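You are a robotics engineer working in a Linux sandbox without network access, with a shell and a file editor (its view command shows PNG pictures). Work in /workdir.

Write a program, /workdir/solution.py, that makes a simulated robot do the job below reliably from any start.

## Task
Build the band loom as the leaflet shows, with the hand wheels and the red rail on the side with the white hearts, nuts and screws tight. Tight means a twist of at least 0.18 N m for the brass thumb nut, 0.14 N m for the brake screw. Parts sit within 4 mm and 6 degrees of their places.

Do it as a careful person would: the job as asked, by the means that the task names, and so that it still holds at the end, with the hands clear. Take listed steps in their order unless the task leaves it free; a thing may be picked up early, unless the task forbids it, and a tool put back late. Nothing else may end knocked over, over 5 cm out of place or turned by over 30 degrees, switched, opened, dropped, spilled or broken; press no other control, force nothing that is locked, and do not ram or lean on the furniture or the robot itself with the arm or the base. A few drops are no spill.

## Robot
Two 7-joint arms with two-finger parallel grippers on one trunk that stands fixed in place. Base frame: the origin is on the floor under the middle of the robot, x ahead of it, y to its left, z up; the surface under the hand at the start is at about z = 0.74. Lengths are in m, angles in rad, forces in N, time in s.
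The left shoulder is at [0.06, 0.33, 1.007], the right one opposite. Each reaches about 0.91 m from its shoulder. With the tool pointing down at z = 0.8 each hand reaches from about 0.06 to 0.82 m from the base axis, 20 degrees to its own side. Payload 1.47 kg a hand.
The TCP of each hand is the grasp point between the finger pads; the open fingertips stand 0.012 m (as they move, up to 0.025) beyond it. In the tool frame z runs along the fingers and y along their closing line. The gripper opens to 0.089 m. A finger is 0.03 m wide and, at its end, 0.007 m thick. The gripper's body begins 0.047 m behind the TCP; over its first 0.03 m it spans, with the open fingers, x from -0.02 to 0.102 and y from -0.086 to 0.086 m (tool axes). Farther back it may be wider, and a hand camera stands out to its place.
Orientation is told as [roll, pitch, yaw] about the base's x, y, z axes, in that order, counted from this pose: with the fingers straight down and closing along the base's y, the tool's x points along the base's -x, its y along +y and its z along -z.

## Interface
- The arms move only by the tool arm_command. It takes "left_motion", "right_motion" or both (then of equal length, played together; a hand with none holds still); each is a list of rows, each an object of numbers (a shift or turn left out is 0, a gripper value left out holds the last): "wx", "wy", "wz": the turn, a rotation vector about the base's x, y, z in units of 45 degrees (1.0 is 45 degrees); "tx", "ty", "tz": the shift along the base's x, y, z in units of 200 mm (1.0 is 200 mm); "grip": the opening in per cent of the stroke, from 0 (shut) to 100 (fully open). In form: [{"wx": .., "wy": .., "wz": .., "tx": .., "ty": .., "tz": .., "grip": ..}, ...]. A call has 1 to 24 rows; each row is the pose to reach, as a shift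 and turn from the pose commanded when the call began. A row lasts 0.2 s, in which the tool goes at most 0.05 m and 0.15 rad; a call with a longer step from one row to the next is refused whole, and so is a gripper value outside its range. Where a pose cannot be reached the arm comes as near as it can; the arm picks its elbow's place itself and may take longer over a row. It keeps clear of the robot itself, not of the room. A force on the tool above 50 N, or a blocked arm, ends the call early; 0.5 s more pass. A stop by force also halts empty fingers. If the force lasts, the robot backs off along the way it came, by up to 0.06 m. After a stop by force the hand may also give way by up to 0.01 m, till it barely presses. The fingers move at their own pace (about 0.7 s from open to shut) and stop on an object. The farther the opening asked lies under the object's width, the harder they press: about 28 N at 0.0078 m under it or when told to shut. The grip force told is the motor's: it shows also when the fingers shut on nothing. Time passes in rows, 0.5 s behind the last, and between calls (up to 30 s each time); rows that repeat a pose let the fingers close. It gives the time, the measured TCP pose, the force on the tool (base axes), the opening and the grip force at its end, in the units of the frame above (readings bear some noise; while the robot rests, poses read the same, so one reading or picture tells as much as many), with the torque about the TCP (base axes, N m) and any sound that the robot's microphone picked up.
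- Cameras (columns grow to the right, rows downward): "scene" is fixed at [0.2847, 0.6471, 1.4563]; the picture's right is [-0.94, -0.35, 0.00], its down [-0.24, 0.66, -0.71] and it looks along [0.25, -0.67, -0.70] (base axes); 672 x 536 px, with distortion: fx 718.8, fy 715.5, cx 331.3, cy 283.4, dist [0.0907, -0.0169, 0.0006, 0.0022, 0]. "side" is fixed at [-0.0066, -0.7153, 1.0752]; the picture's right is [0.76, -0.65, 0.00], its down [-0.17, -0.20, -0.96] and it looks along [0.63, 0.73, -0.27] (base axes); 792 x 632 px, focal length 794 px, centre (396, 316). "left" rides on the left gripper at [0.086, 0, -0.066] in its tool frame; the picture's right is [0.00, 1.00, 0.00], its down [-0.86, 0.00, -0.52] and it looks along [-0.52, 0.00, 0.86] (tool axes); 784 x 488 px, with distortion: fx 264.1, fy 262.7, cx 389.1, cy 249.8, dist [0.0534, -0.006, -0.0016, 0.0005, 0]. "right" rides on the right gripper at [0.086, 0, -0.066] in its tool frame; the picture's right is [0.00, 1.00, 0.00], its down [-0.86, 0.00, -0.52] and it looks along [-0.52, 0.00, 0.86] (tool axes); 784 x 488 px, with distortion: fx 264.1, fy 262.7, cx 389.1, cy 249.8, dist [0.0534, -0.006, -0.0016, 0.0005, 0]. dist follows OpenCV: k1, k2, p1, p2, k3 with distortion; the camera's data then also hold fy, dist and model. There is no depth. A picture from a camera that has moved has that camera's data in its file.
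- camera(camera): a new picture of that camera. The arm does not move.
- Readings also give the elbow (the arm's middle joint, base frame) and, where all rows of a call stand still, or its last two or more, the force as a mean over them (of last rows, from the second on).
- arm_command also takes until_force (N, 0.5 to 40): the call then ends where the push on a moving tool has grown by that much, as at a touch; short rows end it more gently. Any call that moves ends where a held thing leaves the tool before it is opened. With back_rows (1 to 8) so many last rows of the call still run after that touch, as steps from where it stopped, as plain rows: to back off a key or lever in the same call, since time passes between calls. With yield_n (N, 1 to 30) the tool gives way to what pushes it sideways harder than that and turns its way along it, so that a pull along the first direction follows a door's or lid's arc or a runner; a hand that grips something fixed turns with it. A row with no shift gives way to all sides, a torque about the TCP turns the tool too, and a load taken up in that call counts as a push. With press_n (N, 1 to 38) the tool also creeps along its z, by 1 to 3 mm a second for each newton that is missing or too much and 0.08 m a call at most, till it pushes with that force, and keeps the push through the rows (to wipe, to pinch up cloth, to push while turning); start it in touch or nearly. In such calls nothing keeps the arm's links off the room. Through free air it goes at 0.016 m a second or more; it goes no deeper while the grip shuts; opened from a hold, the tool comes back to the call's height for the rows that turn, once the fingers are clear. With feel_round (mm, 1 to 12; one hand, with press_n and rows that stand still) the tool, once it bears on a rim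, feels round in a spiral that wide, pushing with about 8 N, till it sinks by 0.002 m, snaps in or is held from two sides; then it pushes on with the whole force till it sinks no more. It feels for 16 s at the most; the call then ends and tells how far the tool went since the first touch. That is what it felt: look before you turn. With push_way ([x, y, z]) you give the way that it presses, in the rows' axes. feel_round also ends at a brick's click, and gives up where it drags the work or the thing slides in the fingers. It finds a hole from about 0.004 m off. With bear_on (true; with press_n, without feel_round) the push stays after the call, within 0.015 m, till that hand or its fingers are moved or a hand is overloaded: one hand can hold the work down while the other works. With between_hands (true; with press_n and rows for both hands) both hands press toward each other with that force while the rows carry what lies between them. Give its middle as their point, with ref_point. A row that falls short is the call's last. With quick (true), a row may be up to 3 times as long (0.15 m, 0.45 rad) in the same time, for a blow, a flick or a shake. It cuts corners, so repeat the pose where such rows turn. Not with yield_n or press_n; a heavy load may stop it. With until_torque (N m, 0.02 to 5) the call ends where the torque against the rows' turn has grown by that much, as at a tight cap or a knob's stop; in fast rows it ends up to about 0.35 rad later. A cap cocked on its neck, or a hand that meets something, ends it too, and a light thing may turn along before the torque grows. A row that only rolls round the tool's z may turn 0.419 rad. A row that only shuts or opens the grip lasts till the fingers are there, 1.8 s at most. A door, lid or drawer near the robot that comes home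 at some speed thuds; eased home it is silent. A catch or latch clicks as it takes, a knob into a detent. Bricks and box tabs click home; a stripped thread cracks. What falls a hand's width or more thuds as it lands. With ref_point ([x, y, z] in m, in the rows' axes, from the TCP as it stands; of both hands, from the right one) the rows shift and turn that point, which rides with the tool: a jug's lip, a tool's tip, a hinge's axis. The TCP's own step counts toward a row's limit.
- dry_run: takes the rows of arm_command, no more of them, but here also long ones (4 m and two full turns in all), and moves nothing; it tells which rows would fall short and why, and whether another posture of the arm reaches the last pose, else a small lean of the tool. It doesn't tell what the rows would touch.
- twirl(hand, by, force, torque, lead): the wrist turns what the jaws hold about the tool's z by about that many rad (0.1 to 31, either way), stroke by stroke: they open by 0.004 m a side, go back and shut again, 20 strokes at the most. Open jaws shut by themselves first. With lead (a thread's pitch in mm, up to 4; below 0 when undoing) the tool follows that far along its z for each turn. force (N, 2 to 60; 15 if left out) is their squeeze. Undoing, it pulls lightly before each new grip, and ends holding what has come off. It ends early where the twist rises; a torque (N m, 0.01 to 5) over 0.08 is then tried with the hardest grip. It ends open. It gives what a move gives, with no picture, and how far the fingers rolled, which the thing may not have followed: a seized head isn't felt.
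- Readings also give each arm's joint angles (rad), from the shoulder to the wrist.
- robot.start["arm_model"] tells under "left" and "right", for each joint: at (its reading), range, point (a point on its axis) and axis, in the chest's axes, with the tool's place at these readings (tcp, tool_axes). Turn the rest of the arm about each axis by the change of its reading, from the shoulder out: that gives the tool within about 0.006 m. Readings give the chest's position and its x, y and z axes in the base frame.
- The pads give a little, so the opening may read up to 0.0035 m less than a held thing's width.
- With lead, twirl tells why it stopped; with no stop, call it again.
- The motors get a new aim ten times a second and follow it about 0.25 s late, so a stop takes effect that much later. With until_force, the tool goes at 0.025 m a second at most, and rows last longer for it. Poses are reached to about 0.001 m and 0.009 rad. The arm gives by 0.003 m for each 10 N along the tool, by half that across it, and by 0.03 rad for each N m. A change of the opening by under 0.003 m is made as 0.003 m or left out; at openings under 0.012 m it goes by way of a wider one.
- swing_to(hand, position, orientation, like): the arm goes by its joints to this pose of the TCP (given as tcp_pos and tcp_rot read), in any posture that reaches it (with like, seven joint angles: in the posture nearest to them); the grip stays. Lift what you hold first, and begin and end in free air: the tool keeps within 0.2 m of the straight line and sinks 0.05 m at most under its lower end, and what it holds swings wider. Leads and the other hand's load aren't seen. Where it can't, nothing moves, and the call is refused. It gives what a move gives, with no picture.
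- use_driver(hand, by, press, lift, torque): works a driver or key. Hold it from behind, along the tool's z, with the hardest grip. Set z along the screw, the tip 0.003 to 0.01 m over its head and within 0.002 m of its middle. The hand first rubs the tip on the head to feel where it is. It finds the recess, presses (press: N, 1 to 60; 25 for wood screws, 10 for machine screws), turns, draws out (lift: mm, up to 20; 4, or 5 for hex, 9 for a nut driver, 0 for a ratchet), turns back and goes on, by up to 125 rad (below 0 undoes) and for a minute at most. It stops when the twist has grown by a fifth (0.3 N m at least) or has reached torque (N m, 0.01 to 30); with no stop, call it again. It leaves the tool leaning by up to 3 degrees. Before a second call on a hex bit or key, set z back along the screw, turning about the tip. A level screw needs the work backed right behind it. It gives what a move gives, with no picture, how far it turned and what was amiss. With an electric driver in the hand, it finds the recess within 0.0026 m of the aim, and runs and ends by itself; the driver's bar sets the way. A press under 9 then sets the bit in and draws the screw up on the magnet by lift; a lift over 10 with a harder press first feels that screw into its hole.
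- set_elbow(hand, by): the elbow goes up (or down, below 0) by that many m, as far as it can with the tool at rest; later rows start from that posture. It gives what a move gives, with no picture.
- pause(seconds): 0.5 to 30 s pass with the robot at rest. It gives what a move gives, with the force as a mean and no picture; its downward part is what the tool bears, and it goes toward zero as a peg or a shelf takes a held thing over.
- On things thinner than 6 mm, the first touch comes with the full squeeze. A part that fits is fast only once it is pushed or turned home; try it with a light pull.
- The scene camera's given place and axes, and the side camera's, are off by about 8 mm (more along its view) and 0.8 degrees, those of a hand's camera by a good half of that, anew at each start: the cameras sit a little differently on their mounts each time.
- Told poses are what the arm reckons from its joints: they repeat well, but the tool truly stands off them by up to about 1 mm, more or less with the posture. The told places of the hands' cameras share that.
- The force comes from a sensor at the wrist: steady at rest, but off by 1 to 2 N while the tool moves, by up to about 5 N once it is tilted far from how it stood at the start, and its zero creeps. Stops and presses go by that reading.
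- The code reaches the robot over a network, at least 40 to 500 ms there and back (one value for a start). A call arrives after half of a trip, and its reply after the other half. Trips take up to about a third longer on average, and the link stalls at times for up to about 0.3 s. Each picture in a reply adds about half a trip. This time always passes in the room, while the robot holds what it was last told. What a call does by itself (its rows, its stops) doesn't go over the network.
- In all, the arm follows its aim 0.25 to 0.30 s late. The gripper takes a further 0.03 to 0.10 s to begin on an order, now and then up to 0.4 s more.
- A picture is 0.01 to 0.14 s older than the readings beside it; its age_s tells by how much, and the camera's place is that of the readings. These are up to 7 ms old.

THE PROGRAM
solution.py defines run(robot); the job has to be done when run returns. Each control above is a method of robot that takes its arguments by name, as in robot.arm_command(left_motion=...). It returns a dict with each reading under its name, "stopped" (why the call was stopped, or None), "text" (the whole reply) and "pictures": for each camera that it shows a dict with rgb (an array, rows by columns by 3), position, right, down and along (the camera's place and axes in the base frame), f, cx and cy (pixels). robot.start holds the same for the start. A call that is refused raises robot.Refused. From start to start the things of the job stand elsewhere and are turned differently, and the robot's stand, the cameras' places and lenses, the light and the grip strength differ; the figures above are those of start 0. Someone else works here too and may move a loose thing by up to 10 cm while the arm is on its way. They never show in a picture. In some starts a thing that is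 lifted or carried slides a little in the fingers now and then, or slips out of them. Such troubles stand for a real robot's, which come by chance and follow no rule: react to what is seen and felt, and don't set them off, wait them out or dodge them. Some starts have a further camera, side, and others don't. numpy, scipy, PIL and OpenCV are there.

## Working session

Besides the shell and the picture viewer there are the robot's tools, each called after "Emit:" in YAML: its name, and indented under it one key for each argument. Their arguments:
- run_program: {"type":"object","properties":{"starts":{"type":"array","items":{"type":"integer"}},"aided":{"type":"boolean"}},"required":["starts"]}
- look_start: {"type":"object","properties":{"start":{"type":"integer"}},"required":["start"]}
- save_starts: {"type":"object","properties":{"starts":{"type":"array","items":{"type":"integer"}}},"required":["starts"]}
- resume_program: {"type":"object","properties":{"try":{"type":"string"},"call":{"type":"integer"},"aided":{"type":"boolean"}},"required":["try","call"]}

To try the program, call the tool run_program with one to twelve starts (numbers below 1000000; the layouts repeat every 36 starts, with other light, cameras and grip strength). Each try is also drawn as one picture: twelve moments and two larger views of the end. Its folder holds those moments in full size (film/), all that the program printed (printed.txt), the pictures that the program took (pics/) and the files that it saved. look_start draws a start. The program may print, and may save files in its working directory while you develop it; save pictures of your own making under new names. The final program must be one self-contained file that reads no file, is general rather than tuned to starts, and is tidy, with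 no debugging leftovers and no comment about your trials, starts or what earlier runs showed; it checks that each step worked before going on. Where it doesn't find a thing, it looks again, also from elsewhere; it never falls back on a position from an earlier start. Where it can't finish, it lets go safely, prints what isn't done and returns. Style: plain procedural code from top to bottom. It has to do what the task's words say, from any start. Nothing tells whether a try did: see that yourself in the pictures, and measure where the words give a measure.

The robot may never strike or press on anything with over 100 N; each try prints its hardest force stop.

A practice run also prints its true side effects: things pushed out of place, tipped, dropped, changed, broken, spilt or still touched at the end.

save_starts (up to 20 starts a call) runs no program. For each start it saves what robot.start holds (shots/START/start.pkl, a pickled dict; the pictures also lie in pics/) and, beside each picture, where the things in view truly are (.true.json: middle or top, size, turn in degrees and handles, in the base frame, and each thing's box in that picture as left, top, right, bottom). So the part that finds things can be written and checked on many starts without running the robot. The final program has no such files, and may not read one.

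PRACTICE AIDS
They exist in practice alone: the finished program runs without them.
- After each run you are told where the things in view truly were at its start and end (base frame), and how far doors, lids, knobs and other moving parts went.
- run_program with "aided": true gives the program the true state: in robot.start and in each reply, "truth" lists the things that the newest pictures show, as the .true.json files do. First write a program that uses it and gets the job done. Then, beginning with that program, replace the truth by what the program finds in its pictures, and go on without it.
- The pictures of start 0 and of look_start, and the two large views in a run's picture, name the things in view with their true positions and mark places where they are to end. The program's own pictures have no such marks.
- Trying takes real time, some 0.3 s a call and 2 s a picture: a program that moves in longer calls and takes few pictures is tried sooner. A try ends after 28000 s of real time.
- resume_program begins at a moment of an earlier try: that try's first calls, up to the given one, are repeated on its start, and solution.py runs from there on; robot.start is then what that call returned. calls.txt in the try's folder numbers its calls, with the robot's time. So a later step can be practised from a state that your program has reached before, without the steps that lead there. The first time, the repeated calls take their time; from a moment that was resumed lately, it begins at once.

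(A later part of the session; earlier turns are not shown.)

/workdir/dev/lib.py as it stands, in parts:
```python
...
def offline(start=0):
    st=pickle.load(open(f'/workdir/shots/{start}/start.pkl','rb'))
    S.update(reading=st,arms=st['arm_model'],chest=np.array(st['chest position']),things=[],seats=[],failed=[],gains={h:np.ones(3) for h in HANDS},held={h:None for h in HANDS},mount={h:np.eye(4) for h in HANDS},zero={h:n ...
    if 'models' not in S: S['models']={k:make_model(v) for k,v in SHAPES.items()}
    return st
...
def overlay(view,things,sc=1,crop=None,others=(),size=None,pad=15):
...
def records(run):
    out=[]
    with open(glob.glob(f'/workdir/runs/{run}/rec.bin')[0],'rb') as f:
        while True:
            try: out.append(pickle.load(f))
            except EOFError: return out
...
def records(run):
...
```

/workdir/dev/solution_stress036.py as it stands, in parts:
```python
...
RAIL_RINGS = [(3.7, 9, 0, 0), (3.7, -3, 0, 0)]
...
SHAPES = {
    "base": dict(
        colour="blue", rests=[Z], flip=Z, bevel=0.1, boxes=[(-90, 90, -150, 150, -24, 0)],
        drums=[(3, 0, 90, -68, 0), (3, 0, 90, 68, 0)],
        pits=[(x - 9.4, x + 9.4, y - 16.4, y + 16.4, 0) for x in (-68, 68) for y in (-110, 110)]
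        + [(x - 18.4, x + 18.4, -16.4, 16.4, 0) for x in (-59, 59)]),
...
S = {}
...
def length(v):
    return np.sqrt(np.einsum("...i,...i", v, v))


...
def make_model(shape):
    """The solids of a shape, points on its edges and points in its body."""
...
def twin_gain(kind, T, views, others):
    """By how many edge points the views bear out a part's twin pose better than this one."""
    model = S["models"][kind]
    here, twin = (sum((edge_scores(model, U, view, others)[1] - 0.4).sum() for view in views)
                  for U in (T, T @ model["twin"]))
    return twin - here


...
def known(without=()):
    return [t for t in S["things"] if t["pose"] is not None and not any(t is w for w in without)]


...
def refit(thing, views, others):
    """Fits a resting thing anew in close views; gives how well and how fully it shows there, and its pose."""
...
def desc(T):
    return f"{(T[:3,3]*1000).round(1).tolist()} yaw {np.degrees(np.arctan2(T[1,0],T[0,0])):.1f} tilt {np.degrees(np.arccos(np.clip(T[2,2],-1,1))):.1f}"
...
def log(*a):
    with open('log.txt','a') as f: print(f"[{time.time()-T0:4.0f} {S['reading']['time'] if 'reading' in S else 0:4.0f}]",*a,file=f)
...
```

```bash
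cd /workdir; sed -n 746,856p runs/036_start4058/log.txt | cut -c1-230
```

```text
[2354 1283] TROUBLE no way to grip the nut was found
[2356 1285] #530 arm_c l n=5  p=[586.6, 105.1, 957.1] r=[9, -1, -179] F=[-0.1, 0.4, -0.5] gap=88.9 q357=[0.3, 0.1, 0.4] 
[2357 1285] #531 picture 128 left
[2360 1289] #532 arm_c l n=15  p=[584.4, 103.5, 957.0] r=[-9, -1, 89] F=[-0.1, 0.1, -0.4] gap=88.9 q357=[0.4, -0.2, -1.0] 
[2361 1289] #533 picture 129 left
[2364 1293] #534 arm_c l n=16  p=[583.2, 79.7, 958.9] r=[0, -19, 0] F=[-0.2, 0.2, -0.5] gap=88.9 q357=[0.6, -0.4, -2.4] 
[2365 1293] #535 picture 130 left
[2365 1293] loom [0.74 0.71] [-0.   0.  -1.5]
[2365 1293]    round washer 0.74 2.82 [ 0.3  0.2  0.  -0.   0.   0. ]
[2367 1296] #536 arm_c l n=7  p=[602.7, 132.4, 918.3] r=[9, -1, 31] F=[-0.3, 0.2, -0.2] gap=88.9 q357=[0.5, -0.4, -2.0] 
[2368 1296] #537 picture 131 left
[2372 1301] #538 arm_c l n=18  p=[551.8, 226.4, 890.2] r=[17, 22, 126] F=[0.0, 0.2, -0.2] gap=88.9 q357=[0.4, 0.5, -1.3] 
[2373 1301] #539 picture 132 left
[2376 1304] #540 arm_c l n=13  p=[566.7, 96.1, 917.1] r=[-16, -14, 180] F=[-0.2, 0.2, -0.4] gap=88.9 q357=[0.2, -0.2, 0.5] 
[2377 1304] #541 picture 133 left
[2379 1304] found again nut [549.1, 133.2, 778.8] yaw 0.5 tilt 0.0 0.62 False loose
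[2379 1304] === checkpoint 541 nut 298MB cpu 232
[2384 1304] TROUBLE no way to grip the nut was found
[2388 1311] #542 arm_c l n=4  p=[586.5, 54.8, 957.7] r=[-9, -1, 179] F=[-0.2, 0.4, -0.4] gap=88.9 q357=[0.2, -0.2, 0.6] 
[2389 1311] #543 picture 134 left
[2392 1315] #544 arm_c l n=14  p=[584.9, 55.4, 957.1] r=[9, -1, -89] F=[0.0, 0.4, -0.3] gap=88.9 q357=[-0.0, -0.1, 2.1] 
[2393 1315] #545 picture 135 left
[2397 1320] #546 arm_c l n=20  p=[568.2, 63.2, 952.0] r=[-16, 6, 145] F=[-0.2, 0.4, -0.2] gap=88.9 q357=[0.2, -0.4, 0.2] 
[2399 1323] #547 arm_c l n=12  p=[562.7, 66.1, 954.1] r=[-16, -14, 90] F=[-0.1, 0.4, -0.3] gap=88.9 q357=[0.3, -0.5, -0.7] 
[2400 1323] #548 picture 136 left
[2400 1323] loom [0.77 0.74] [-0.4  0.1 -0.1]
[2400 1323]    round washer 0.66 2.8 [ 0.8 -0.3 -0.  -0.   0.  -0. ]
[2402 1326] #549 arm_c l n=7  p=[537.4, 153.9, 921.6] r=[0, -3, 120] F=[-0.3, 0.1, -0.1] gap=88.9 q357=[0.2, -0.1, -0.6] 
[2403 1326] #550 picture 137 left
[2406 1330] #551 arm_c l n=14  p=[537.7, 126.4, 922.4] r=[0, -18, 30] F=[-0.1, 0.2, -0.4] gap=88.9 q357=[0.3, -0.4, -1.8] 
[2407 1330] #552 picture 138 left
[2410 1333] #553 arm_c l n=10  p=[601.0, 222.9, 879.5] r=[0, 32, 60] F=[0.0, 0.5, -0.4] gap=88.9 q357=[0.3, 0.3, -2.2] 
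[2411 1333] #554 picture 139 left
[2413 1333] found again nut [548.2, 133.8, 778.3] yaw -0.0 tilt 0.0 0.64 True loose
[2413 1333] === checkpoint 554 nut 298MB cpu 237
[2413 1333] PLAN nut right 2.3 final
[2418 1340] #555 arm_c l n=20  p=[377.9, 499.6, 1051.0] r=[4, -1, -166] F=[0.0, 0.3, -0.3] gap=88.9 q357=[-0.0, 0.1, -0.3] 
[2420 1342] #556 arm_c l n=5  p=[330.0, 519.9, 1059.8] r=[0, 0, -145] F=[-0.2, 0.3, -0.4] gap=88.9 q357=[0.0, 0.0, -0.0] 
[2423 1346] #557 arm_c r n=20  p=[590.1, 41.6, 948.7] r=[0, 0, -104] F=[-0.5, 0.9, 0.2] gap=40.7 q357=[0.3, -0.2, -0.6] 
[2425 1349] #558 arm_c r n=7  p=[548.7, 133.9, 853.4] r=[0, 0, -90] F=[-0.1, 0.4, 0.4] gap=40.7 q357=[0.4, -0.3, -0.7] 
[2426 1349] #559 picture 140 right
[2426 1349] pick nut 0.56 [ 0.3 -1.3  0.   0.  -0.   0. ] [548.5, 132.4, 778.3] yaw -0.0 tilt 0.0
[2427 1350] #560 arm_c r n=2  p=[548.3, 132.7, 839.4] r=[0, 0, -90] F=[-0.2, 0.5, 0.5] gap=40.7 q357=[0.3, -0.3, -0.7] 
[2430 1354] #561 arm_c r n=16 {'until_force': 4} p=[548.5, 132.5, 799.4] r=[0, 0, -90] F=[-0.5, 0.7, 0.6] gap=40.7 q357=[0.3, -0.3, -0.7] 
[2433 1355] #562 arm_c r n=1  p=[548.4, 132.5, 799.4] r=[0, 0, -90] F=[-0.6, 0.7, 0.6] gap=25.8 q357=[0.3, -0.3, -0.7] 
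[2441 1357] #563 arm_c r n=3 {'until_force': 7} p=[547.8, 132.6, 829.4] r=[0, 0, -90] F=[-0.6, 0.8, -0.2] gap=25.8 q357=[0.3, -0.3, -0.7] 
[2453 1360] #564 arm_c r n=11  p=[541.7, 79.6, 901.2] r=[0, 0, -135] F=[-0.2, 0.8, 0.0] gap=25.5 q357=[0.2, -0.1, 0.0] 
[2454 1360] #565 picture 141 right
[2456 1360] in hand 0.64 [ 0.3 -0.2 -0.1  0.1] 0.50 [ 0.4 -0.3 -0.7 39.1] 
[2456 1360] loom [0.81 0.78] [ 0.6  0.8 -0.4]
[2459 1363] #566 arm_c r n=3  p=[542.1, 82.2, 900.9] r=[0, 0, -135] F=[-0.5, 0.8, 0.0] gap=25.5 q357=[0.2, -0.1, 0.0] 
[2465 1366] #567 arm_c r n=20 {'until_force': 4} p=[542.4, 81.1, 887.9] r=[0, 0, -135] F=[-0.5, 0.8, 0.8] gap=25.5 q357=[0.2, -0.2, 0.0] stopped in row 14 (right hand): touch
[2470 1368] #568 arm_c r n=12 {'until_force': 4} p=[542.3, 81.1, 887.9] r=[0, 0, -135] F=[-0.6, 0.6, 0.8] gap=25.5 q357=[0.2, -0.2, 0.0] stopped in row 4 (right hand): touch
[2470 1368] left 9.7 aim, at [ 0.   0.  -0.1  0.1] push [-0.4 -0.1]
[2473 1369] #569 arm_c r n=3  p=[543.0, 82.2, 889.8] r=[0, 0, -135] F=[-0.5, 0.4, -0.1] gap=25.5 q357=[0.2, -0.2, 0.0] 
[2477 1371] #570 arm_c r n=14 {'until_force': 4} p=[542.4, 81.6, 887.9] r=[0, 0, -135] F=[-0.2, 0.7, 0.9] gap=25.5 q357=[0.2, -0.2, 0.0] stopped in row 6 (right hand): touch
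[2477 1371] left 9.7 aim, at [ 0.6 -0.2  0.3 -0.1] push [-0.1  0.1]
[2480 1372] #571 arm_c r n=3  p=[541.3, 80.8, 890.8] r=[0, 0, -134] F=[-0.1, 0.8, -0.4] gap=25.5 q357=[0.2, -0.2, -0.0] 
[2484 1374] #572 arm_c r n=15 {'until_force': 4} p=[541.4, 80.8, 886.7] r=[0, 0, -135] F=[-0.8, 0.2, 0.1] gap=25.5 q357=[0.2, -0.2, 0.0] stopped in row 6 (right hand): touch
[2488 1375] #573 arm_c r n=11 {'until_force': 4} p=[541.5, 81.0, 887.0] r=[0, 0, -135] F=[-0.8, 0.4, 0.1] gap=25.5 q357=[0.2, -0.2, 0.0] stopped in row 3 (right hand): touch
[2488 1375] left 8.8 aim, at [-0.8 -0.2 -0.7 -0.4] push [-0.7 -0.1]
[2490 1376] #574 arm_c r n=3  p=[543.8, 81.0, 889.2] r=[0, 0, -135] F=[-0.6, 0.4, -0.2] gap=25.5 q357=[0.2, -0.2, 0.0] 
[2494 1378] #575 arm_c r n=13 {'until_force': 4} p=[542.7, 81.9, 887.9] r=[0, 0, -135] F=[0.0, 0.4, 0.6] gap=25.5 q357=[0.2, -0.2, 0.0] stopped in row 5 (right hand): touch
[2494 1378] left 9.7 aim, at [ 0.8  0.4  0.7 -0.2] push [-0.1  0.4]
[2497 1379] #576 arm_c r n=3  p=[542.6, 80.6, 890.5] r=[0, 0, -135] F=[-0.2, 0.3, 0.0] gap=25.5 q357=[0.2, -0.2, 0.0] 
[2502 1381] #577 arm_c r n=14 {'until_force': 4} p=[541.7, 80.3, 886.7] r=[0, 0, -135] F=[-0.3, 0.2, 0.4] gap=25.5 q357=[0.2, -0.2, 0.0] stopped in row 6 (right hand): touch
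[2506 1382] #578 arm_c r n=11 {'until_force': 4} p=[541.9, 80.5, 886.9] r=[0, 0, -135] F=[-2.2, -1.1, 1.4] gap=25.5 q357=[0.2, -0.2, 0.0] stopped in row 2 (right hand): touch
[2506 1382] left 8.7 aim, at [-0.6  0.6 -0.8  0.3] push [-2.8 -0.1]
[2509 1384] #579 arm_c r n=3  p=[542.0, 79.8, 889.1] r=[0, 0, -135] F=[-0.6, 0.7, 0.0] gap=25.5 q357=[0.2, -0.2, 0.0] 
[2513 1386] #580 arm_c r n=13 {'until_force': 4} p=[540.8, 80.0, 885.2] r=[0, 0, -135] F=[-0.1, 1.1, 0.2] gap=25.5 q357=[0.2, -0.2, 0.0] stopped in row 6 (right hand): touch
[2516 1387] #581 arm_c r n=10 {'until_force': 4} p=[541.0, 80.2, 885.3] r=[0, 0, -135] F=[-0.4, 0.7, -0.2] gap=25.5 q357=[0.2, -0.2, 0.0] stopped in row 2 (right hand): touch
[2516 1387] left 7.1 aim, at [-1.6 -0.  -1.7 -0.2] push [-0.2 -0.1]
[2520 1388] #582 arm_c r n=3  p=[542.7, 79.5, 887.6] r=[0, 0, -135] F=[-0.4, 0.7, -0.1] gap=25.5 q357=[0.2, -0.2, 0.0] 
[2529 1391] #583 arm_c r n=12 {'until_force': 4} p=[540.9, 79.6, 877.5] r=[0, 0, -135] F=[0.0, 0.8, 0.8] gap=25.5 q357=[0.2, -0.2, 0.0] stopped in row 10 (right hand): touch
[2534 1392] #584 arm_c r n=4 {'until_force': 4} p=[540.9, 79.5, 877.4] r=[0, 0, -135] F=[-2.6, -0.7, 1.2] gap=25.5 q357=[0.2, -0.2, 0.0] stopped in row 3 (right hand): touch
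[2534 1392] left -0.8 aim, at [-1.6  0.8 -2.2  0.3] push [-2.8 -0.6]
[2536 1393] #585 arm_c r n=1  p=[541.9, 79.9, 877.1] r=[0, 0, -135] F=[0.0, 0.7, 0.5] gap=39.5 q357=[0.2, -0.2, 0.0] 
[2537 1395] #586 arm_c r n=4  p=[541.9, 79.8, 931.9] r=[0, 0, -135] F=[0.1, 0.8, 0.2] gap=39.5 q357=[0.2, -0.1, -0.0] 
[2538 1395] #587 picture 142 right
[2539 1395] loom [0.87 0.84] [-0.1 -0.3  2.5]
[2539 1395] placed 0.74 [-0.1  0.2  0.  -0.1  0.1  0. ]
[2539 1395] === checkpoint 587 nut 298MB cpu 240
[2539 1395] === checkpoint 587 screw 298MB cpu 240
[2551 1395] PLAN screw right 5.8 stop
[2555 1402] #588 arm_c r n=11  p=[549.5, -252.4, 836.6] r=[0, 0, -77] F=[-0.2, 0.8, 0.4] gap=19.8 q357=[0.3, -0.1, -1.6] 
[2556 1402] #589 picture 143 right
[2556 1402] pick screw 0.66 [ 2.  -0.1  0.   0.1  0.  13.9] [553.9, -265.2, 761.2] yaw -75.7 tilt 90.0
[2557 1404] #590 arm_c r n=2  p=[550.5, -252.0, 820.5] r=[0, 0, -76] F=[-0.3, 0.6, 0.1] gap=19.8 q357=[0.3, -0.1, -1.6] 
[2560 1408] #591 arm_c r n=16 {'until_force': 4} p=[551.2, -251.6, 780.9] r=[0, 0, -76] F=[-0.2, 0.7, 0.3] gap=19.8 q357=[0.3, -0.2, -1.6] 
[2562 1409] #592 arm_c r n=1  p=[551.3, -251.7, 780.9] r=[0, 0, -76] F=[-0.1, 0.8, 0.3] gap=5.3 q357=[0.3, -0.2, -1.6] 
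[2565 1411] #593 arm_c r n=3 {'until_force': 7} p=[550.6, -252.2, 810.3] r=[0, 0, -76] F=[-0.4, 0.5, 0.0] gap=5.3 q357=[0.3, -0.1, -1.6] 
[2571 1416] #594 arm_c r n=19  p=[441.1, 123.4, 792.8] r=[0, 0, -90] F=[-0.1, 0.2, 0.3] gap=5.3 q357=[0.4, -0.3, -0.5] 
[2572 1416] #595 picture 144 right
[2574 1416] in hand 0.34 [ 0.  -1.4 -0.   0. ] 0.20 [ 0.  -1.3 -2.6  7.6] 
[2580 1420] #596 arm_c r n=20 {'until_force': 4} p=[441.5, 122.7, 781.8] r=[0, 0, -90] F=[-0.5, 0.3, 1.1] gap=5.3 q357=[0.4, -0.3, -0.5] stopped in row 13 (right hand): touch
[2584 1421] #597 arm_c r n=13 {'until_force': 4} p=[441.5, 122.7, 781.7] r=[0, 0, -90] F=[-0.4, 0.3, 0.8] gap=5.3 q357=[0.4, -0.3, -0.5] stopped in row 4 (right hand): touch
[2586 1422] #598 arm_c r n=1  p=[441.5, 122.7, 781.7] r=[0, 0, -90] F=[-0.4, 0.4, 0.4] gap=20.1 q357=[0.4, -0.3, -0.5] 
[2587 1424] #599 arm_c r n=4  p=[440.8, 122.9, 837.0] r=[0, 0, -90] F=[-0.2, 0.6, 0.5] gap=20.1 q357=[0.4, -0.3, -0.5] 
[2588 1424] #600 picture 145 right
[2588 1424] placed 0.74 [ 0.   0.8 -0.   0.   0.  -4.8]
[2592 1429] #601 arm_c r n=20  p=[396.8, -478.8, 1051.8] r=[0, 0, 162] F=[-0.3, 0.4, 0.2] gap=20.1 q357=[-0.2, -0.1, -0.0] 
[2593 1431] #602 arm_c r n=5  p=[330.5, -518.8, 1060.1] r=[0, 0, 145] F=[-0.4, 0.5, 0.3] gap=20.1 q357=[-0.2, -0.1, 0.1] 
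[2596 1435] #603 arm_c l n=16  p=[444.9, 146.2, 903.9] r=[9, -1, 121] F=[0.1, 0.4, -0.3] gap=88.9 q357=[0.4, 0.1, -0.7] 
[2596 1435] #604 picture 146 left
[2599 1439] #605 arm_c l n=14  p=[455.5, 143.5, 903.2] r=[-9, -1, 29] F=[-0.2, 0.3, -0.4] gap=88.9 q357=[0.4, 0.2, -2.4] 
[2600 1439] #606 picture 147 left
[2604 1444] #607 arm_c l n=20  p=[431.2, 148.5, 900.5] r=[16, 5, 158] F=[0.2, 0.1, -0.3] gap=88.9 q357=[0.5, 0.5, -0.4] 
[2606 1447] #608 arm_c l n=11  p=[422.7, 146.7, 902.9] r=[16, -14, -150] F=[0.0, 0.4, -0.4] gap=88.9 q357=[0.5, 0.6, 0.5] 
[2607 1447] #609 picture 148 left
[2610 1447] found again screw [440.7, 109.9, 761.0] yaw -89.5 tilt 90.0 0.58 True loose
[2610 1447] === checkpoint 609 screw 298MB cpu 247
```

```bash
cd /workdir/dev; cat top.py; sed -n 328,376p ../runs/036_start4055/log.txt | grep "picture" | cut -c1-100; cat > t1.py <<'E'
from top import *
offline()
R=records('036_start4055')
ims=[]
for i,r in enumerate(R):
    if not 225<r['call']<300: continue
    t=[t for t in r['things'] if t['kind']=='red rail']
    tr=[q for q in r['truth'] or [] if 'brake rail' in q['name']]
    print(i,r['call'],t[0]['pose'] is not None and desc(t[0]['pose']),[(q['centre'],q['tilt']) for q in tr])
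E
OMP_NUM_THREADS=1 python3 t1.py
```

```text
"""top view of a state: top.py run call ..."""
import sys; sys.path.insert(0,'/workdir/dev')
from synth import *
def restore(run,call):
    S.update(pickle.load(open(f'/workdir/runs/{run}/state{call}.pkl','rb')))
def top():
    im=np.full((620,1100,3),235,np.uint8)
    px=lambda p:np.c_[550-p[:,1]*1000+30,(0.9-p[:,0])*1000].astype(np.int32)
    for t in sorted(known(),key=lambda t:t['pose'][2,3]-(t['kind']=='mat')):
        col={'mat':(60,120,70),'base':(90,110,170),'red rail':(200,50,40),'blue rail':(40,60,200),'leaflet':(255,255,255)}.get(t['kind'],(200,170,110))
        for box in S['models'][t['kind']]['hulls']:
            h=cv2.convexHull(px(apply(t['pose'],list(itertools.product(*box.T)))))
            cv2.fillConvexPoly(im,h,col); cv2.polylines(im,[h],True,(0,0,0))
    return im
if __name__=='__main__':
    offline(); ims=[]
    for run,call in zip(sys.argv[1::2],sys.argv[2::2]):
        restore(run,call); ims.append(top())
    cv2.imwrite('pics/a.png',np.vstack(ims)[:,:,::-1])
[1333  521] #227 picture 56 left
[1337  525] #229 picture 57 left
[1345  534] #232 picture 58 left
[1350  536] #234 picture 59 left
[1354  541] #236 picture 60 left
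[1358  545] #238 picture 61 left
[1391  564] #240 picture 62 left
[1405  574] #246 picture 63 left
[1437  592] #254 picture 64 left
56 227 False [([0.565, 0.032, 0.834], 180)]
57 229 False [([0.565, 0.032, 0.834], 180)]
58 232 False [([0.565, 0.032, 0.834], 180)]
59 234 False [([0.565, 0.032, 0.834], 180)]
60 236 False [([0.565, 0.032, 0.834], 180)]
61 238 False [([0.565, 0.032, 0.834], 180)]
62 240 [564.8, 31.5, 827.8] yaw 96.3 tilt 0.0 [([0.565, 0.032, 0.834], 180)]
63 246 False [([0.541, 0.031, 0.882], 179)]
64 254 [541.5, 29.4, 827.1] yaw 89.8 tilt 0.2 [([0.542, 0.03, 0.833], 180)]
65 257 [541.1, 30.3, 827.0] yaw 89.8 tilt 0.0 [([0.542, 0.03, 0.833], 180)]
66 264 [541.1, 30.3, 827.0] yaw 89.8 tilt 0.0 [([0.542, 0.03, 0.833], 180)]
67 266 [541.1, 30.3, 827.0] yaw 89.8 tilt 0.0 [([0.542, 0.03, 0.833], 180)]
68 268 [541.1, 30.3, 827.0] yaw 89.8 tilt 0.0 [([0.542, 0.03, 0.833], 180)]
69 270 [541.1, 30.3, 827.0] yaw 89.8 tilt 0.0 [([0.542, 0.03, 0.833], 180)]
70 276 [541.1, 30.3, 827.0] yaw 89.8 tilt 0.0 [([0.542, 0.03, 0.833], 180)]
71 284 [540.7, 30.6, 827.0] yaw 89.9 tilt 0.0 [([0.542, 0.03, 0.833], 180)]
72 286 [540.7, 30.3, 827.0] yaw 89.9 tilt 0.0 [([0.542, 0.03, 0.833], 180)]
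73 295 [540.7, 30.3, 827.0] yaw 89.9 tilt 0.0 [([0.542, 0.03, 0.833], 180)]
74 297 [540.7, 30.3, 827.0] yaw 89.9 tilt 0.0 [([0.542, 0.03, 0.833], 180)]
```

```bash
cd /workdir/dev; cat > t1.py <<'E'
from top import *
offline()
R=records('036_start4055')
T0=[t for t in R[62]['things'] if t['kind']=='red rail'][0]['pose']; T1=[t for t in R[65]['things'] if t['kind']=='red rail'][0]['pose']
ims=[]
for i in list(range(56,63))+[64,65,66,67]:
    r=R[i]; v=at(r); T=T0 if i<63 else T1
    t=dict(kind='red rail',pose=T); others=[o for o in known() if o['kind']!='red rail']
    sc,cnt,U=refit(t,[v],others)
    print(i,round(sc,2),round(cnt,2),round(twin_gain('red rail',U,[v],others),1))
    if i in (56,57,62,64): ims.append(overlay(v,[dict(t,pose=U)],crop=t,others=others,size=700))
H=max(a.shape[0] for a in ims)
out=np.full((2*H,1400,3),255,np.uint8)
for k,a in enumerate(ims): out[(k//2)*H:(k//2)*H+a.shape[0],(k%2)*700:(k%2)*700+a.shape[1]]=a
cv2.imwrite('../pics/a.png',out[:,:,::-1])
E
OMP_NUM_THREADS=1 python3 t1.py; cat ../src/b_model.py | sed -n 1,110p
```

```text
56 0.83 0.94 3.1
57 0.84 0.8 1.1
58 0.83 0.95 5.5
59 0.82 0.95 -1.7
60 0.79 0.92 -4.9
61 0.83 0.92 3.1
62 0.86 1.0 3.8
64 0.82 0.98 -2.4
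65 0.72 0.47 0.1
66 0.76 0.72 5.0
67 0.74 0.74 6.1

# ---------------------------------------------------------------- solid models

def inside(model, points):
    """Which points lie in the model's solids."""
    p = points[:, None]
    hit = ((p > model["boxes"][:, 0]) & (p < model["boxes"][:, 1])).all(2).any(1)
    r, z0, z1, x, y = model["drums"].T
    return hit | ((np.hypot(p[..., 0] - x, p[..., 1] - y) < r) & (p[..., 2] > z0) & (p[..., 2] < z1)).any(1)


def blocked(model, points, eye, margin):
    """Which sight lines from the points to the eye pass through the model, grown by the margin."""
    p, d = points[:, None], (eye - points)[:, None] + 1e-9
    a, b = (model["boxes"][:, 0] - margin - p) / d, (model["boxes"][:, 1] + margin - p) / d
    hit = (np.maximum(np.minimum(a, b).max(2), 0) < np.minimum(np.maximum(a, b).min(2), 1)).any(1)
    if len(model["drums"]):
        r, z0, z1, x, y = model["drums"].T
        px, py, flat = p[..., 0] - x, p[..., 1] - y, d[..., 0] ** 2 + d[..., 1] ** 2
        middle = -(px * d[..., 0] + py * d[..., 1]) / flat
        half = np.sqrt(np.maximum(middle ** 2 - (px * px + py * py - (r + margin) ** 2) / flat, 0))
        a, b = (z0 - margin - p[..., 2]) / d[..., 2], (z1 + margin - p[..., 2]) / d[..., 2]
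        enter = np.maximum(np.maximum(np.minimum(a, b), middle - half), 0)
        hit |= (enter < np.minimum(np.minimum(np.maximum(a, b), middle + half), 1)).any(1)
    return hit


def line_samples(a, b, spacing):
    """Rows of point, tangent and shift by the bevel along a line."""
    n = max(int(round(length(b - a) / spacing)), 1)
    return np.c_[a + (b - a) * (np.arange(n)[:, None] + 0.5) / n, np.tile(unit(b - a), (n, 1)), np.zeros((n, 3))]


def ring_samples(r, z, x, y, spacing):
    n = max(int(2 * np.pi * r / spacing), 10)
    a = np.arange(n) * 2 * np.pi / n
    return np.c_[x + r * np.cos(a), y + r * np.sin(a), np.full(n, z), -np.sin(a), np.cos(a), np.zeros((n, 4))]


def solid(boxes=(), drums=()):
    """Boxes and drums in mm as a model, with a box round each drum for the clearance tests."""
    boxes = np.array(boxes, float).reshape(-1, 3, 2).transpose(0, 2, 1) * MM
    drums = np.array(drums, float).reshape(-1, 5) * MM
    hulls = np.array(list(boxes) + [[[x - r, y - r, z0], [x + r, y + r, z1]] for r, z0, z1, x, y in drums])
    return dict(boxes=boxes, drums=drums, hulls=hulls)


def make_model(shape):
    """The solids of a shape, points on its edges and points in its body."""
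    model = solid(shape.get("boxes", ()), shape.get("drums", ()))
    low, high = model["hulls"][:, 0].min(0), model["hulls"][:, 1].max(0)
    size = length(high - low)
    spacing = np.clip(size / 22, 2.5 * MM, 7 * MM)
    edges = [ring_samples(r, z, x, y, spacing) for r, z0, z1, x, y in model["drums"] for z in (z0, z1)]
    for box in model["boxes"]:
        for axis, i, j in itertools.product(range(3), (0, 1), (0, 1)):
            ends = np.tile(box[np.roll([0, i, j], axis), range(3)], (2, 1))
            ends[:, axis] = box[:, axis]
            edges.append(line_samples(*ends, spacing))
    edges = np.vstack(edges)
    level = np.abs(edges[:, 5:6]) < 0.5
    u = np.where(level, Z, X)
    v = np.cross(edges[:, 3:6], u)
    corners = np.array([a * u + b * v for a in (-1, 1) for b in (-1, 1)])
    filled = np.array([inside(model, edges[:, :3] + 0.2 * MM * corner) for corner in corners])
    edges[:, 6:] = shape.get("bevel", 0.12) * MM * (corners * filled[..., None]).sum(0) * (2 - filled.sum(0))[:, None]
    edges = [edges[filled.sum(0) % 2 == 1]]
    edges += [ring_samples(*np.array(ring) * MM, spacing) for ring in shape.get("rings", ())]
    for x0, x1, y0, y1, z in shape.get("pits", ()):
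        corners = np.array([(x0, y0, z), (x1, y0, z), (x1, y1, z), (x0, y1, z)]) * MM
        edges += [line_samples(corners[k - 1], corners[k], 4 * MM) for k in range(4)]
    body = low + (high - low) * np.random.default_rng(0).uniform(0.06, 0.94, (600, 3))
    flips = np.array([np.eye(3)] + ([turn(shape["flip"], 180)] if "flip" in shape else []))
    body = body[inside(model, body)][:60]
    patches = [(body, shape["colour"])] + ([(np.outer(shape["shank"], Z * MM), "steel")] if "shank" in shape else [])
    return dict(model, edges=np.vstack(edges), body=body, patches=patches, size=size, spacing=spacing,
                low=low, high=high, radius=length(np.maximum(-low, high)), round=not len(model["boxes"]), flips=flips,
                colour=shape["colour"], rests=np.array(shape["rests"] + shape.get("poises", [])), steady=shape["rests"],
                twin=pose(2 * shape["twin"] * MM * Z, turn(X, 180)) if "twin" in shape else np.eye(4),
                footed="footed" in shape, swaps=flips[:1] if "footed" in shape else flips)


def angles_to(model, R, others):
    """The angles in degrees from an orientation to others, not counting turns that change nothing."""
    between = np.swapaxes(others @ model["flips"][:, None], -1, -2) @ R
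    cosine = between[..., 2, 2] if model["round"] else (np.trace(between, axis1=-2, axis2=-1) - 1) / 2
    return np.degrees(np.arccos(np.clip(cosine.max(0), -1, 1)))


def distinct(model, R, degrees):
    """The numbers of the orientations that differ from all earlier ones."""
    left, kept = np.arange(len(R)), []
    while len(left):
        kept.append(left[0])
        left = left[angles_to(model, R[left[0]], R[left]) > degrees]
    return kept


def visible_edges(model, eye):
    """The edge and outline points that show from an eye given in the model's frame."""
    edges = [model["edges"]]
    for r, z0, z1, x, y in model["drums"]:
        away = np.hypot(eye[0] - x, eye[1] - y)
        if away > 1.5 * r:
            for a in np.arctan2(eye[1] - y, eye[0] - x) + np.array([-1, 1]) * np.arccos(r / away):
                foot = np.array([x + r * np.cos(a), y + r * np.sin(a), z0])
                edges.append(line_samples(foot, foot + Z * (z1 - z0), model["spacing"]))
    edges = np.vstack(edges)
    edges = edges[~blocked(model, edges[:, :3], eye, -0.1 * MM)]
    return np.c_[edges[:, :3] + edges[:, 6:], edges[:, 3:6]]
```

View /workdir/pics/a.png

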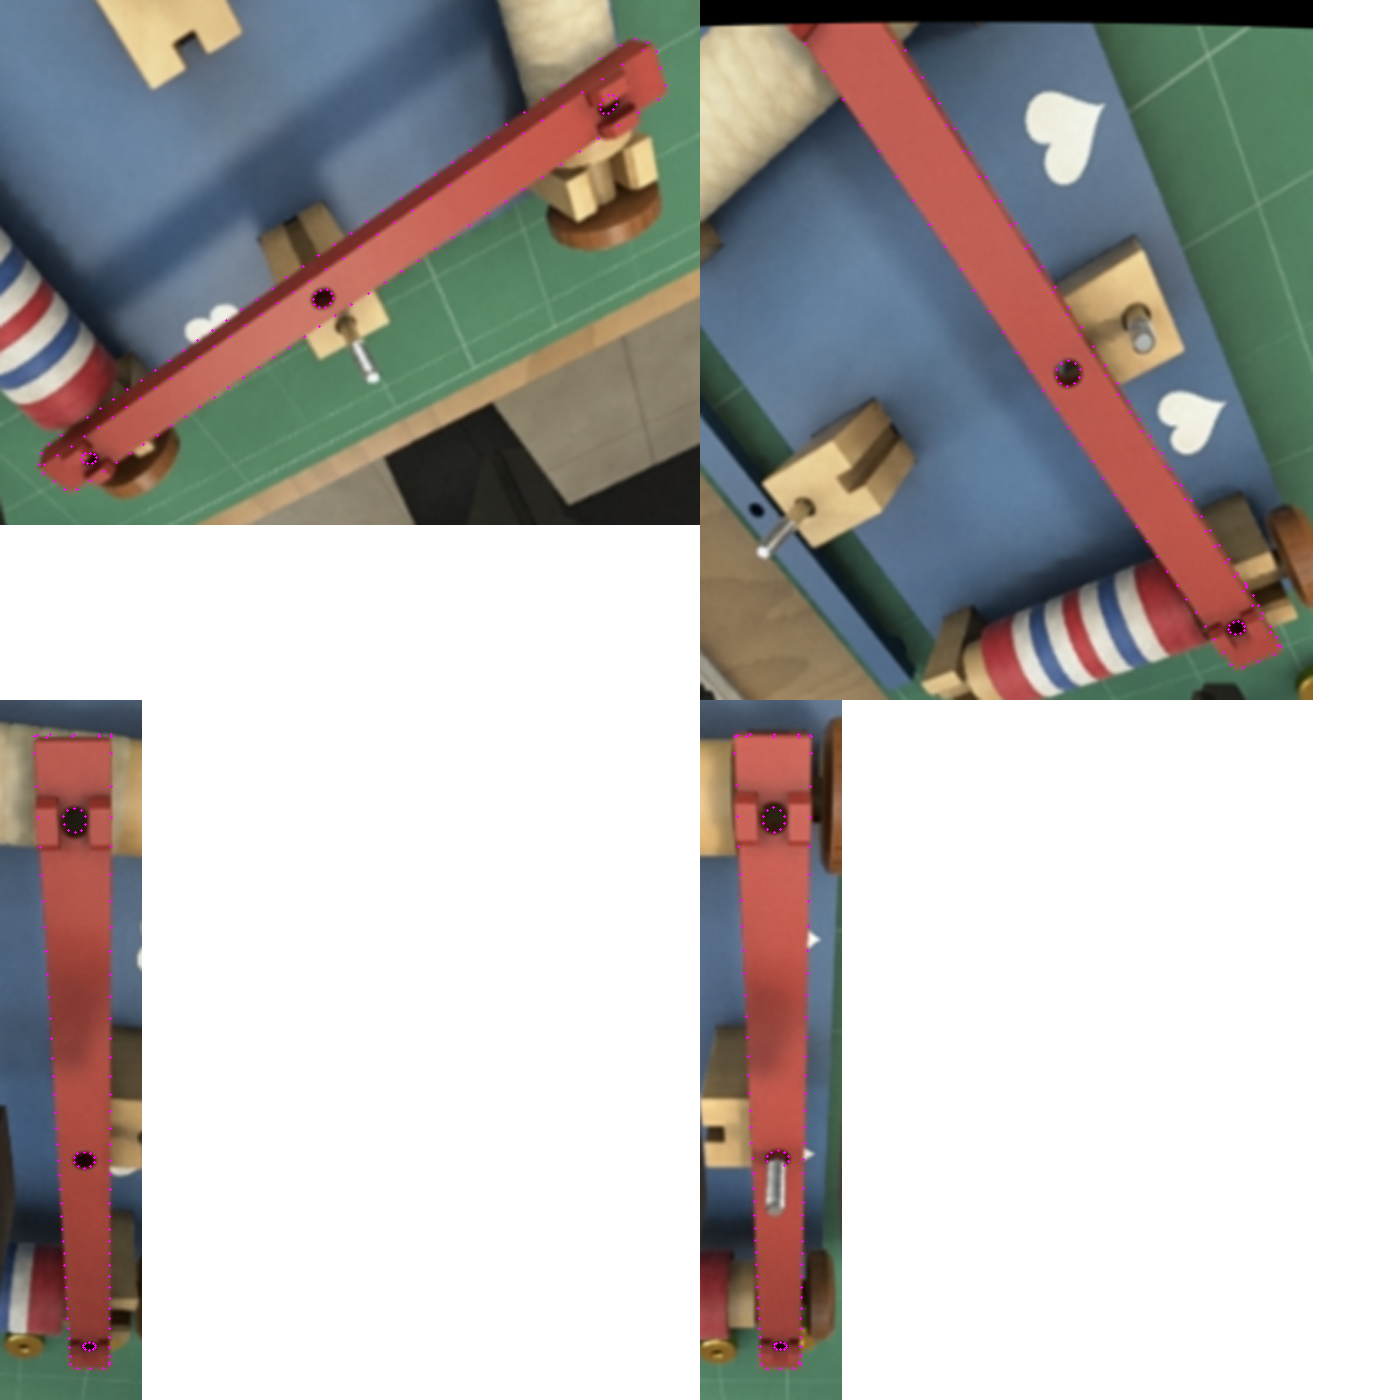

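```bash
cd /workdir/dev; cat > t2.py <<'E'
"""twin evidence with the old and the split lug, on recorded close views (sign by the truth)"""
from top import *
offline()
OLD=S['models']['red rail']
def shape(g):
    s=dict(SHAPES['red rail']); s['boxes']=[(-128,128,-9,9,-3,9)]+[(x-5.7,x+5.7,y0,y1,-9,-3) for x in (-110,110) for y0,y1 in ((-9,-g),(g,9))]
    s['rings']=RAIL_RINGS+[(3,z,x,0) for x in (-110,110) for z in (-3,9)]
    return make_model(s)
MS=[OLD,shape(3.3),shape(3.7)]
for run in sys.argv[1:]:
    n=0
    for i,r in enumerate(records(run)):
        if i<15 or r['held']: continue
        t=[t for t in r['things'] if t['kind']=='red rail' and t['pose'] is not None]
        tr=[q for q in r['truth'] or [] if 'brake rail' in q['name']]
        if not t or not tr or length(t[0]['pose'][:3,3]-r['tool'][:3,3])>0.12: continue
        t=t[0]; tilt=np.degrees(np.arccos(t['pose'][2,2])); wrong=abs(tilt-tr[0]['tilt'])>120
        if n>2 and tr[0]['tilt']<90: continue
        n+=1; v=at(r); others=known([t]); out=[]
        for m in MS:
            S['models']['red rail']=m
            sc,cnt,U=refit(t,[v],others); out.append((round(sc,2),round(float(twin_gain('red rail',U,[v],others)),1)))
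        print(run,i,'true tilt',tr[0]['tilt'],'WRONG' if wrong else 'right',out,flush=True)
E
(OMP_NUM_THREADS=1 timeout 500 python3 t2.py 036_start4055 036_start4040 036_start4052 036_start4061 036_start4043 > /tmp/a1.txt &  OMP_NUM_THREADS=1 timeout 500 python3 t2.py 036_start4046 036_start4049 036_start4037 036_start4058 036_start4067 036_start4064 > /tmp/a2.txt; wait); cat /tmp/a1.txt /tmp/a2.txt | sed 's/np.float64//g'
```

```text
036_start4055 55 true tilt 0 right [((0.85), -8.5), ((0.84), -12.6), ((0.84), -12.1)]
036_start4055 62 true tilt 180 WRONG [((0.86), 3.8), ((0.87), 10.4), ((0.87), 9.8)]
036_start4055 64 true tilt 180 WRONG [((0.83), -3.7), ((0.84), 5.8), ((0.84), 6.6)]
036_start4055 88 true tilt 180 WRONG [((0.81), 3.3), ((0.81), 5.8), ((0.81), 7.2)]
036_start4055 94 true tilt 180 WRONG [((0.8), 2.2), ((0.81), 12.9), ((0.81), 12.7)]
036_start4055 99 true tilt 180 WRONG [((0.81), -2.7), ((0.84), 6.9), ((0.84), 10.5)]
036_start4055 100 true tilt 180 WRONG [((0.86), -1.2), ((0.85), 4.4), ((0.85), 4.6)]
036_start4055 101 true tilt 180 WRONG [((0.8), 3.0), ((0.81), 8.4), ((0.81), 7.7)]
036_start4040 94 true tilt 0 right [((0.86), -8.0), ((0.88), -12.7), ((0.88), -12.2)]
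036_start4040 96 true tilt 0 right [((0.85), -10.5), ((0.85), -12.7), ((0.85), -13.1)]
036_start4040 134 true tilt 0 right [((0.89), -10.7), ((0.88), -5.2), ((0.88), -6.7)]
036_start4052 71 true tilt 0 right [((0.87), -10.6), ((0.87), -9.0), ((0.87), -10.9)]
036_start4052 78 true tilt 180 right [((0.77), -4.3), ((0.76), -7.2), ((0.78), -10.0)]
036_start4052 80 true tilt 180 right [((0.76), -5.1), ((0.75), -7.4), ((0.76), -8.1)]
036_start4052 88 true tilt 136 right [((0.69), -13.6), ((0.7), -15.6), ((0.66), -13.1)]
036_start4061 71 true tilt 0 right [((0.86), -10.4), ((0.87), -13.6), ((0.87), -13.9)]
036_start4061 73 true tilt 0 right [((0.7), -1.5), ((0.69), -9.7), ((0.69), -9.4)]
036_start4061 82 true tilt 0 right [((0.86), -11.3), ((0.86), -7.5), ((0.86), -8.6)]
036_start4043 48 true tilt 0 right [((0.88), -15.5), ((0.88), -14.0), ((0.88), -12.8)]
036_start4043 50 true tilt 0 right [((0.74), -14.5), ((0.75), -12.6), ((0.75), -12.2)]
036_start4043 63 true tilt 0 right [((0.82), -10.3), ((0.83), -7.2), ((0.83), -7.4)]
036_start4046 98 true tilt 0 right [((0.88), -10.3), ((0.87), -10.3), ((0.87), -12.5)]
036_start4046 100 true tilt 0 right [((0.84), -8.8), ((0.83), -11.0), ((0.83), -11.5)]
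036_start4046 165 true tilt 0 right [((0.82), -10.8), ((0.82), -5.8), ((0.82), -5.7)]
036_start4049 62 true tilt 0 right [((0.82), -7.8), ((0.81), -12.9), ((0.81), -13.9)]
036_start4049 81 true tilt 0 right [((0.89), -13.2), ((0.9), -10.0), ((0.9), -9.8)]
036_start4049 87 true tilt 0 right [((0.87), -7.0), ((0.88), -8.2), ((0.88), -8.7)]
036_start4037 28 true tilt 0 right [((0.9), -27.2), ((0.91), -21.2), ((0.9), -21.3)]
036_start4037 60 true tilt 0 right [((0.9), -10.4), ((0.9), -10.2), ((0.9), -10.4)]
036_start4037 64 true tilt 0 right [((0.92), -12.5), ((0.91), -11.9), ((0.91), -11.7)]
036_start4058 65 true tilt 0 right [((0.94), -10.0), ((0.93), -6.1), ((0.93), -6.2)]
036_start4058 72 true tilt 0 right [((0.95), -9.0), ((0.94), -4.3), ((0.94), -4.3)]
036_start4058 74 true tilt 0 right [((0.94), -10.8), ((0.93), -5.3), ((0.93), -5.5)]
036_start4058 142 true tilt 154 WRONG [((0.01), -5.3), ((0.01), -4.2), ((0.01), -4.6)]
036_start4058 145 true tilt 154 WRONG [((0.02), -0.4), ((0.02), -1.5), ((0.02), -1.7)]
036_start4058 149 true tilt 154 WRONG [((0.01), -0.0), ((0.01), 0.3), ((0.01), 0.2)]
036_start4058 156 true tilt 154 WRONG [((0.05), -1.3), ((0.05), -5.8), ((0.05), -6.5)]
036_start4058 157 true tilt 154 WRONG [((0.05), -3.8), ((0.04), -11.8), ((0.04), -11.9)]
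036_start4058 158 true tilt 154 WRONG [((0.09), -4.4), ((0.09), -8.2), ((0.08), -7.9)]
036_start4058 160 true tilt 154 WRONG [((0.01), -1.2), ((0.01), 0.4), ((0.01), -0.6)]
036_start4058 162 true tilt 154 WRONG [((0.01), -5.9), ((0.01), -6.2), ((0.01), -6.6)]
036_start4058 166 true tilt 154 WRONG [((0.01), -2.4), ((0.01), 0.3), ((0.01), 1.0)]
036_start4058 167 true tilt 154 WRONG [((0.01), 0.8), ((0.01), -3.3), ((0.0), -2.0)]
036_start4058 199 true tilt 154 WRONG [((0.01), -2.4), ((0.01), -3.8), ((0.01), -3.4)]
036_start4058 216 true tilt 154 WRONG [((0.1), -5.5), ((0.08), -4.8), ((0.08), -3.9)]
036_start4058 238 true tilt 154 WRONG [((0.01), 0.2), ((0.01), 0.2), ((0.01), 0.2)]
036_start4058 245 true tilt 154 WRONG [((0.01), 1.1), ((0.01), 1.1), ((0.01), 1.1)]
036_start4058 246 true tilt 154 WRONG [((0.03), 1.3), ((0.03), -2.3), ((0.03), -2.9)]
036_start4058 250 true tilt 154 WRONG [((0.03), -0.0), ((0.03), -0.0), ((0.02), -0.0)]
036_start4058 251 true tilt 154 WRONG [((0.01), 0.8), ((0.01), 0.8), ((0.01), 0.8)]
036_start4058 253 true tilt 154 WRONG [((0.01), -6.0), ((0.01), -6.0), ((0.01), -6.0)]
036_start4067 48 true tilt 0 right [((0.82), -4.5), ((0.82), -11.6), ((0.82), -12.0)]
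036_start4067 50 true tilt 0 right [((0.75), -7.5), ((0.76), -11.6), ((0.76), -11.3)]
036_start4067 66 true tilt 0 right [((0.82), -10.6), ((0.83), -9.3), ((0.83), -10.2)]
036_start4064 75 true tilt 0 right [((0.89), -12.8), ((0.9), -11.6), ((0.9), -12.5)]
036_start4064 77 true tilt 0 right [((0.85), -17.2), ((0.85), -13.3), ((0.85), -14.9)]
036_start4064 104 true tilt 0 right [((0.9), -11.9), ((0.85), -10.5), ((0.85), -8.4)]
```

```bash
cd /workdir/dev; cat > t3.py <<'E'
from top import *
import os
offline()
ims=[]
for run in sorted(os.path.basename(os.path.dirname(p)) for p in glob.glob('/workdir/runs/*/rec.bin'))[::-1]:
    log_=open(f'/workdir/runs/{run}/log.txt').read() if os.path.exists(f'/workdir/runs/{run}/log.txt') else ''
    import re
    m=[float(x) for x in re.findall(r'pick blue rail .* tilt ([0-9.]+)',log_)]
    if not any(x>160 for x in m): continue
    for i,r in enumerate(records(run)):
        t=[t for t in r['things'] if t['kind']=='blue rail' and t['pose'] is not None]
        if not t or r['held'] or t[0]['pose'][2,2]>-0.9 or length(t[0]['pose'][:3,3]-r['tool'][:3,3])>0.12: continue
        v=at(r); t=t[0]; others=known([t]); sc,cnt,U=refit(t,[v],others)
        print(run,i,round(sc,2),twin_gain('blue rail',U,[v],others),flush=True)
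        ims.append(overlay(v,[],crop=t,others=others,size=800)); break
    if len(ims)>=3: break
H=max(a.shape[0] for a in ims); out=np.full((H,sum(a.shape[1] for a in ims),3),255,np.uint8); x=0
for a in ims: out[:a.shape[0],x:x+a.shape[1]]=a; x+=a.shape[1]
cv2.imwrite('../pics/a.png',out[:,:,::-1])
E
OMP_NUM_THREADS=1 timeout 500 python3 t3.py
```

```text
036_start4037 83 0.77 -2.267278857766403
```

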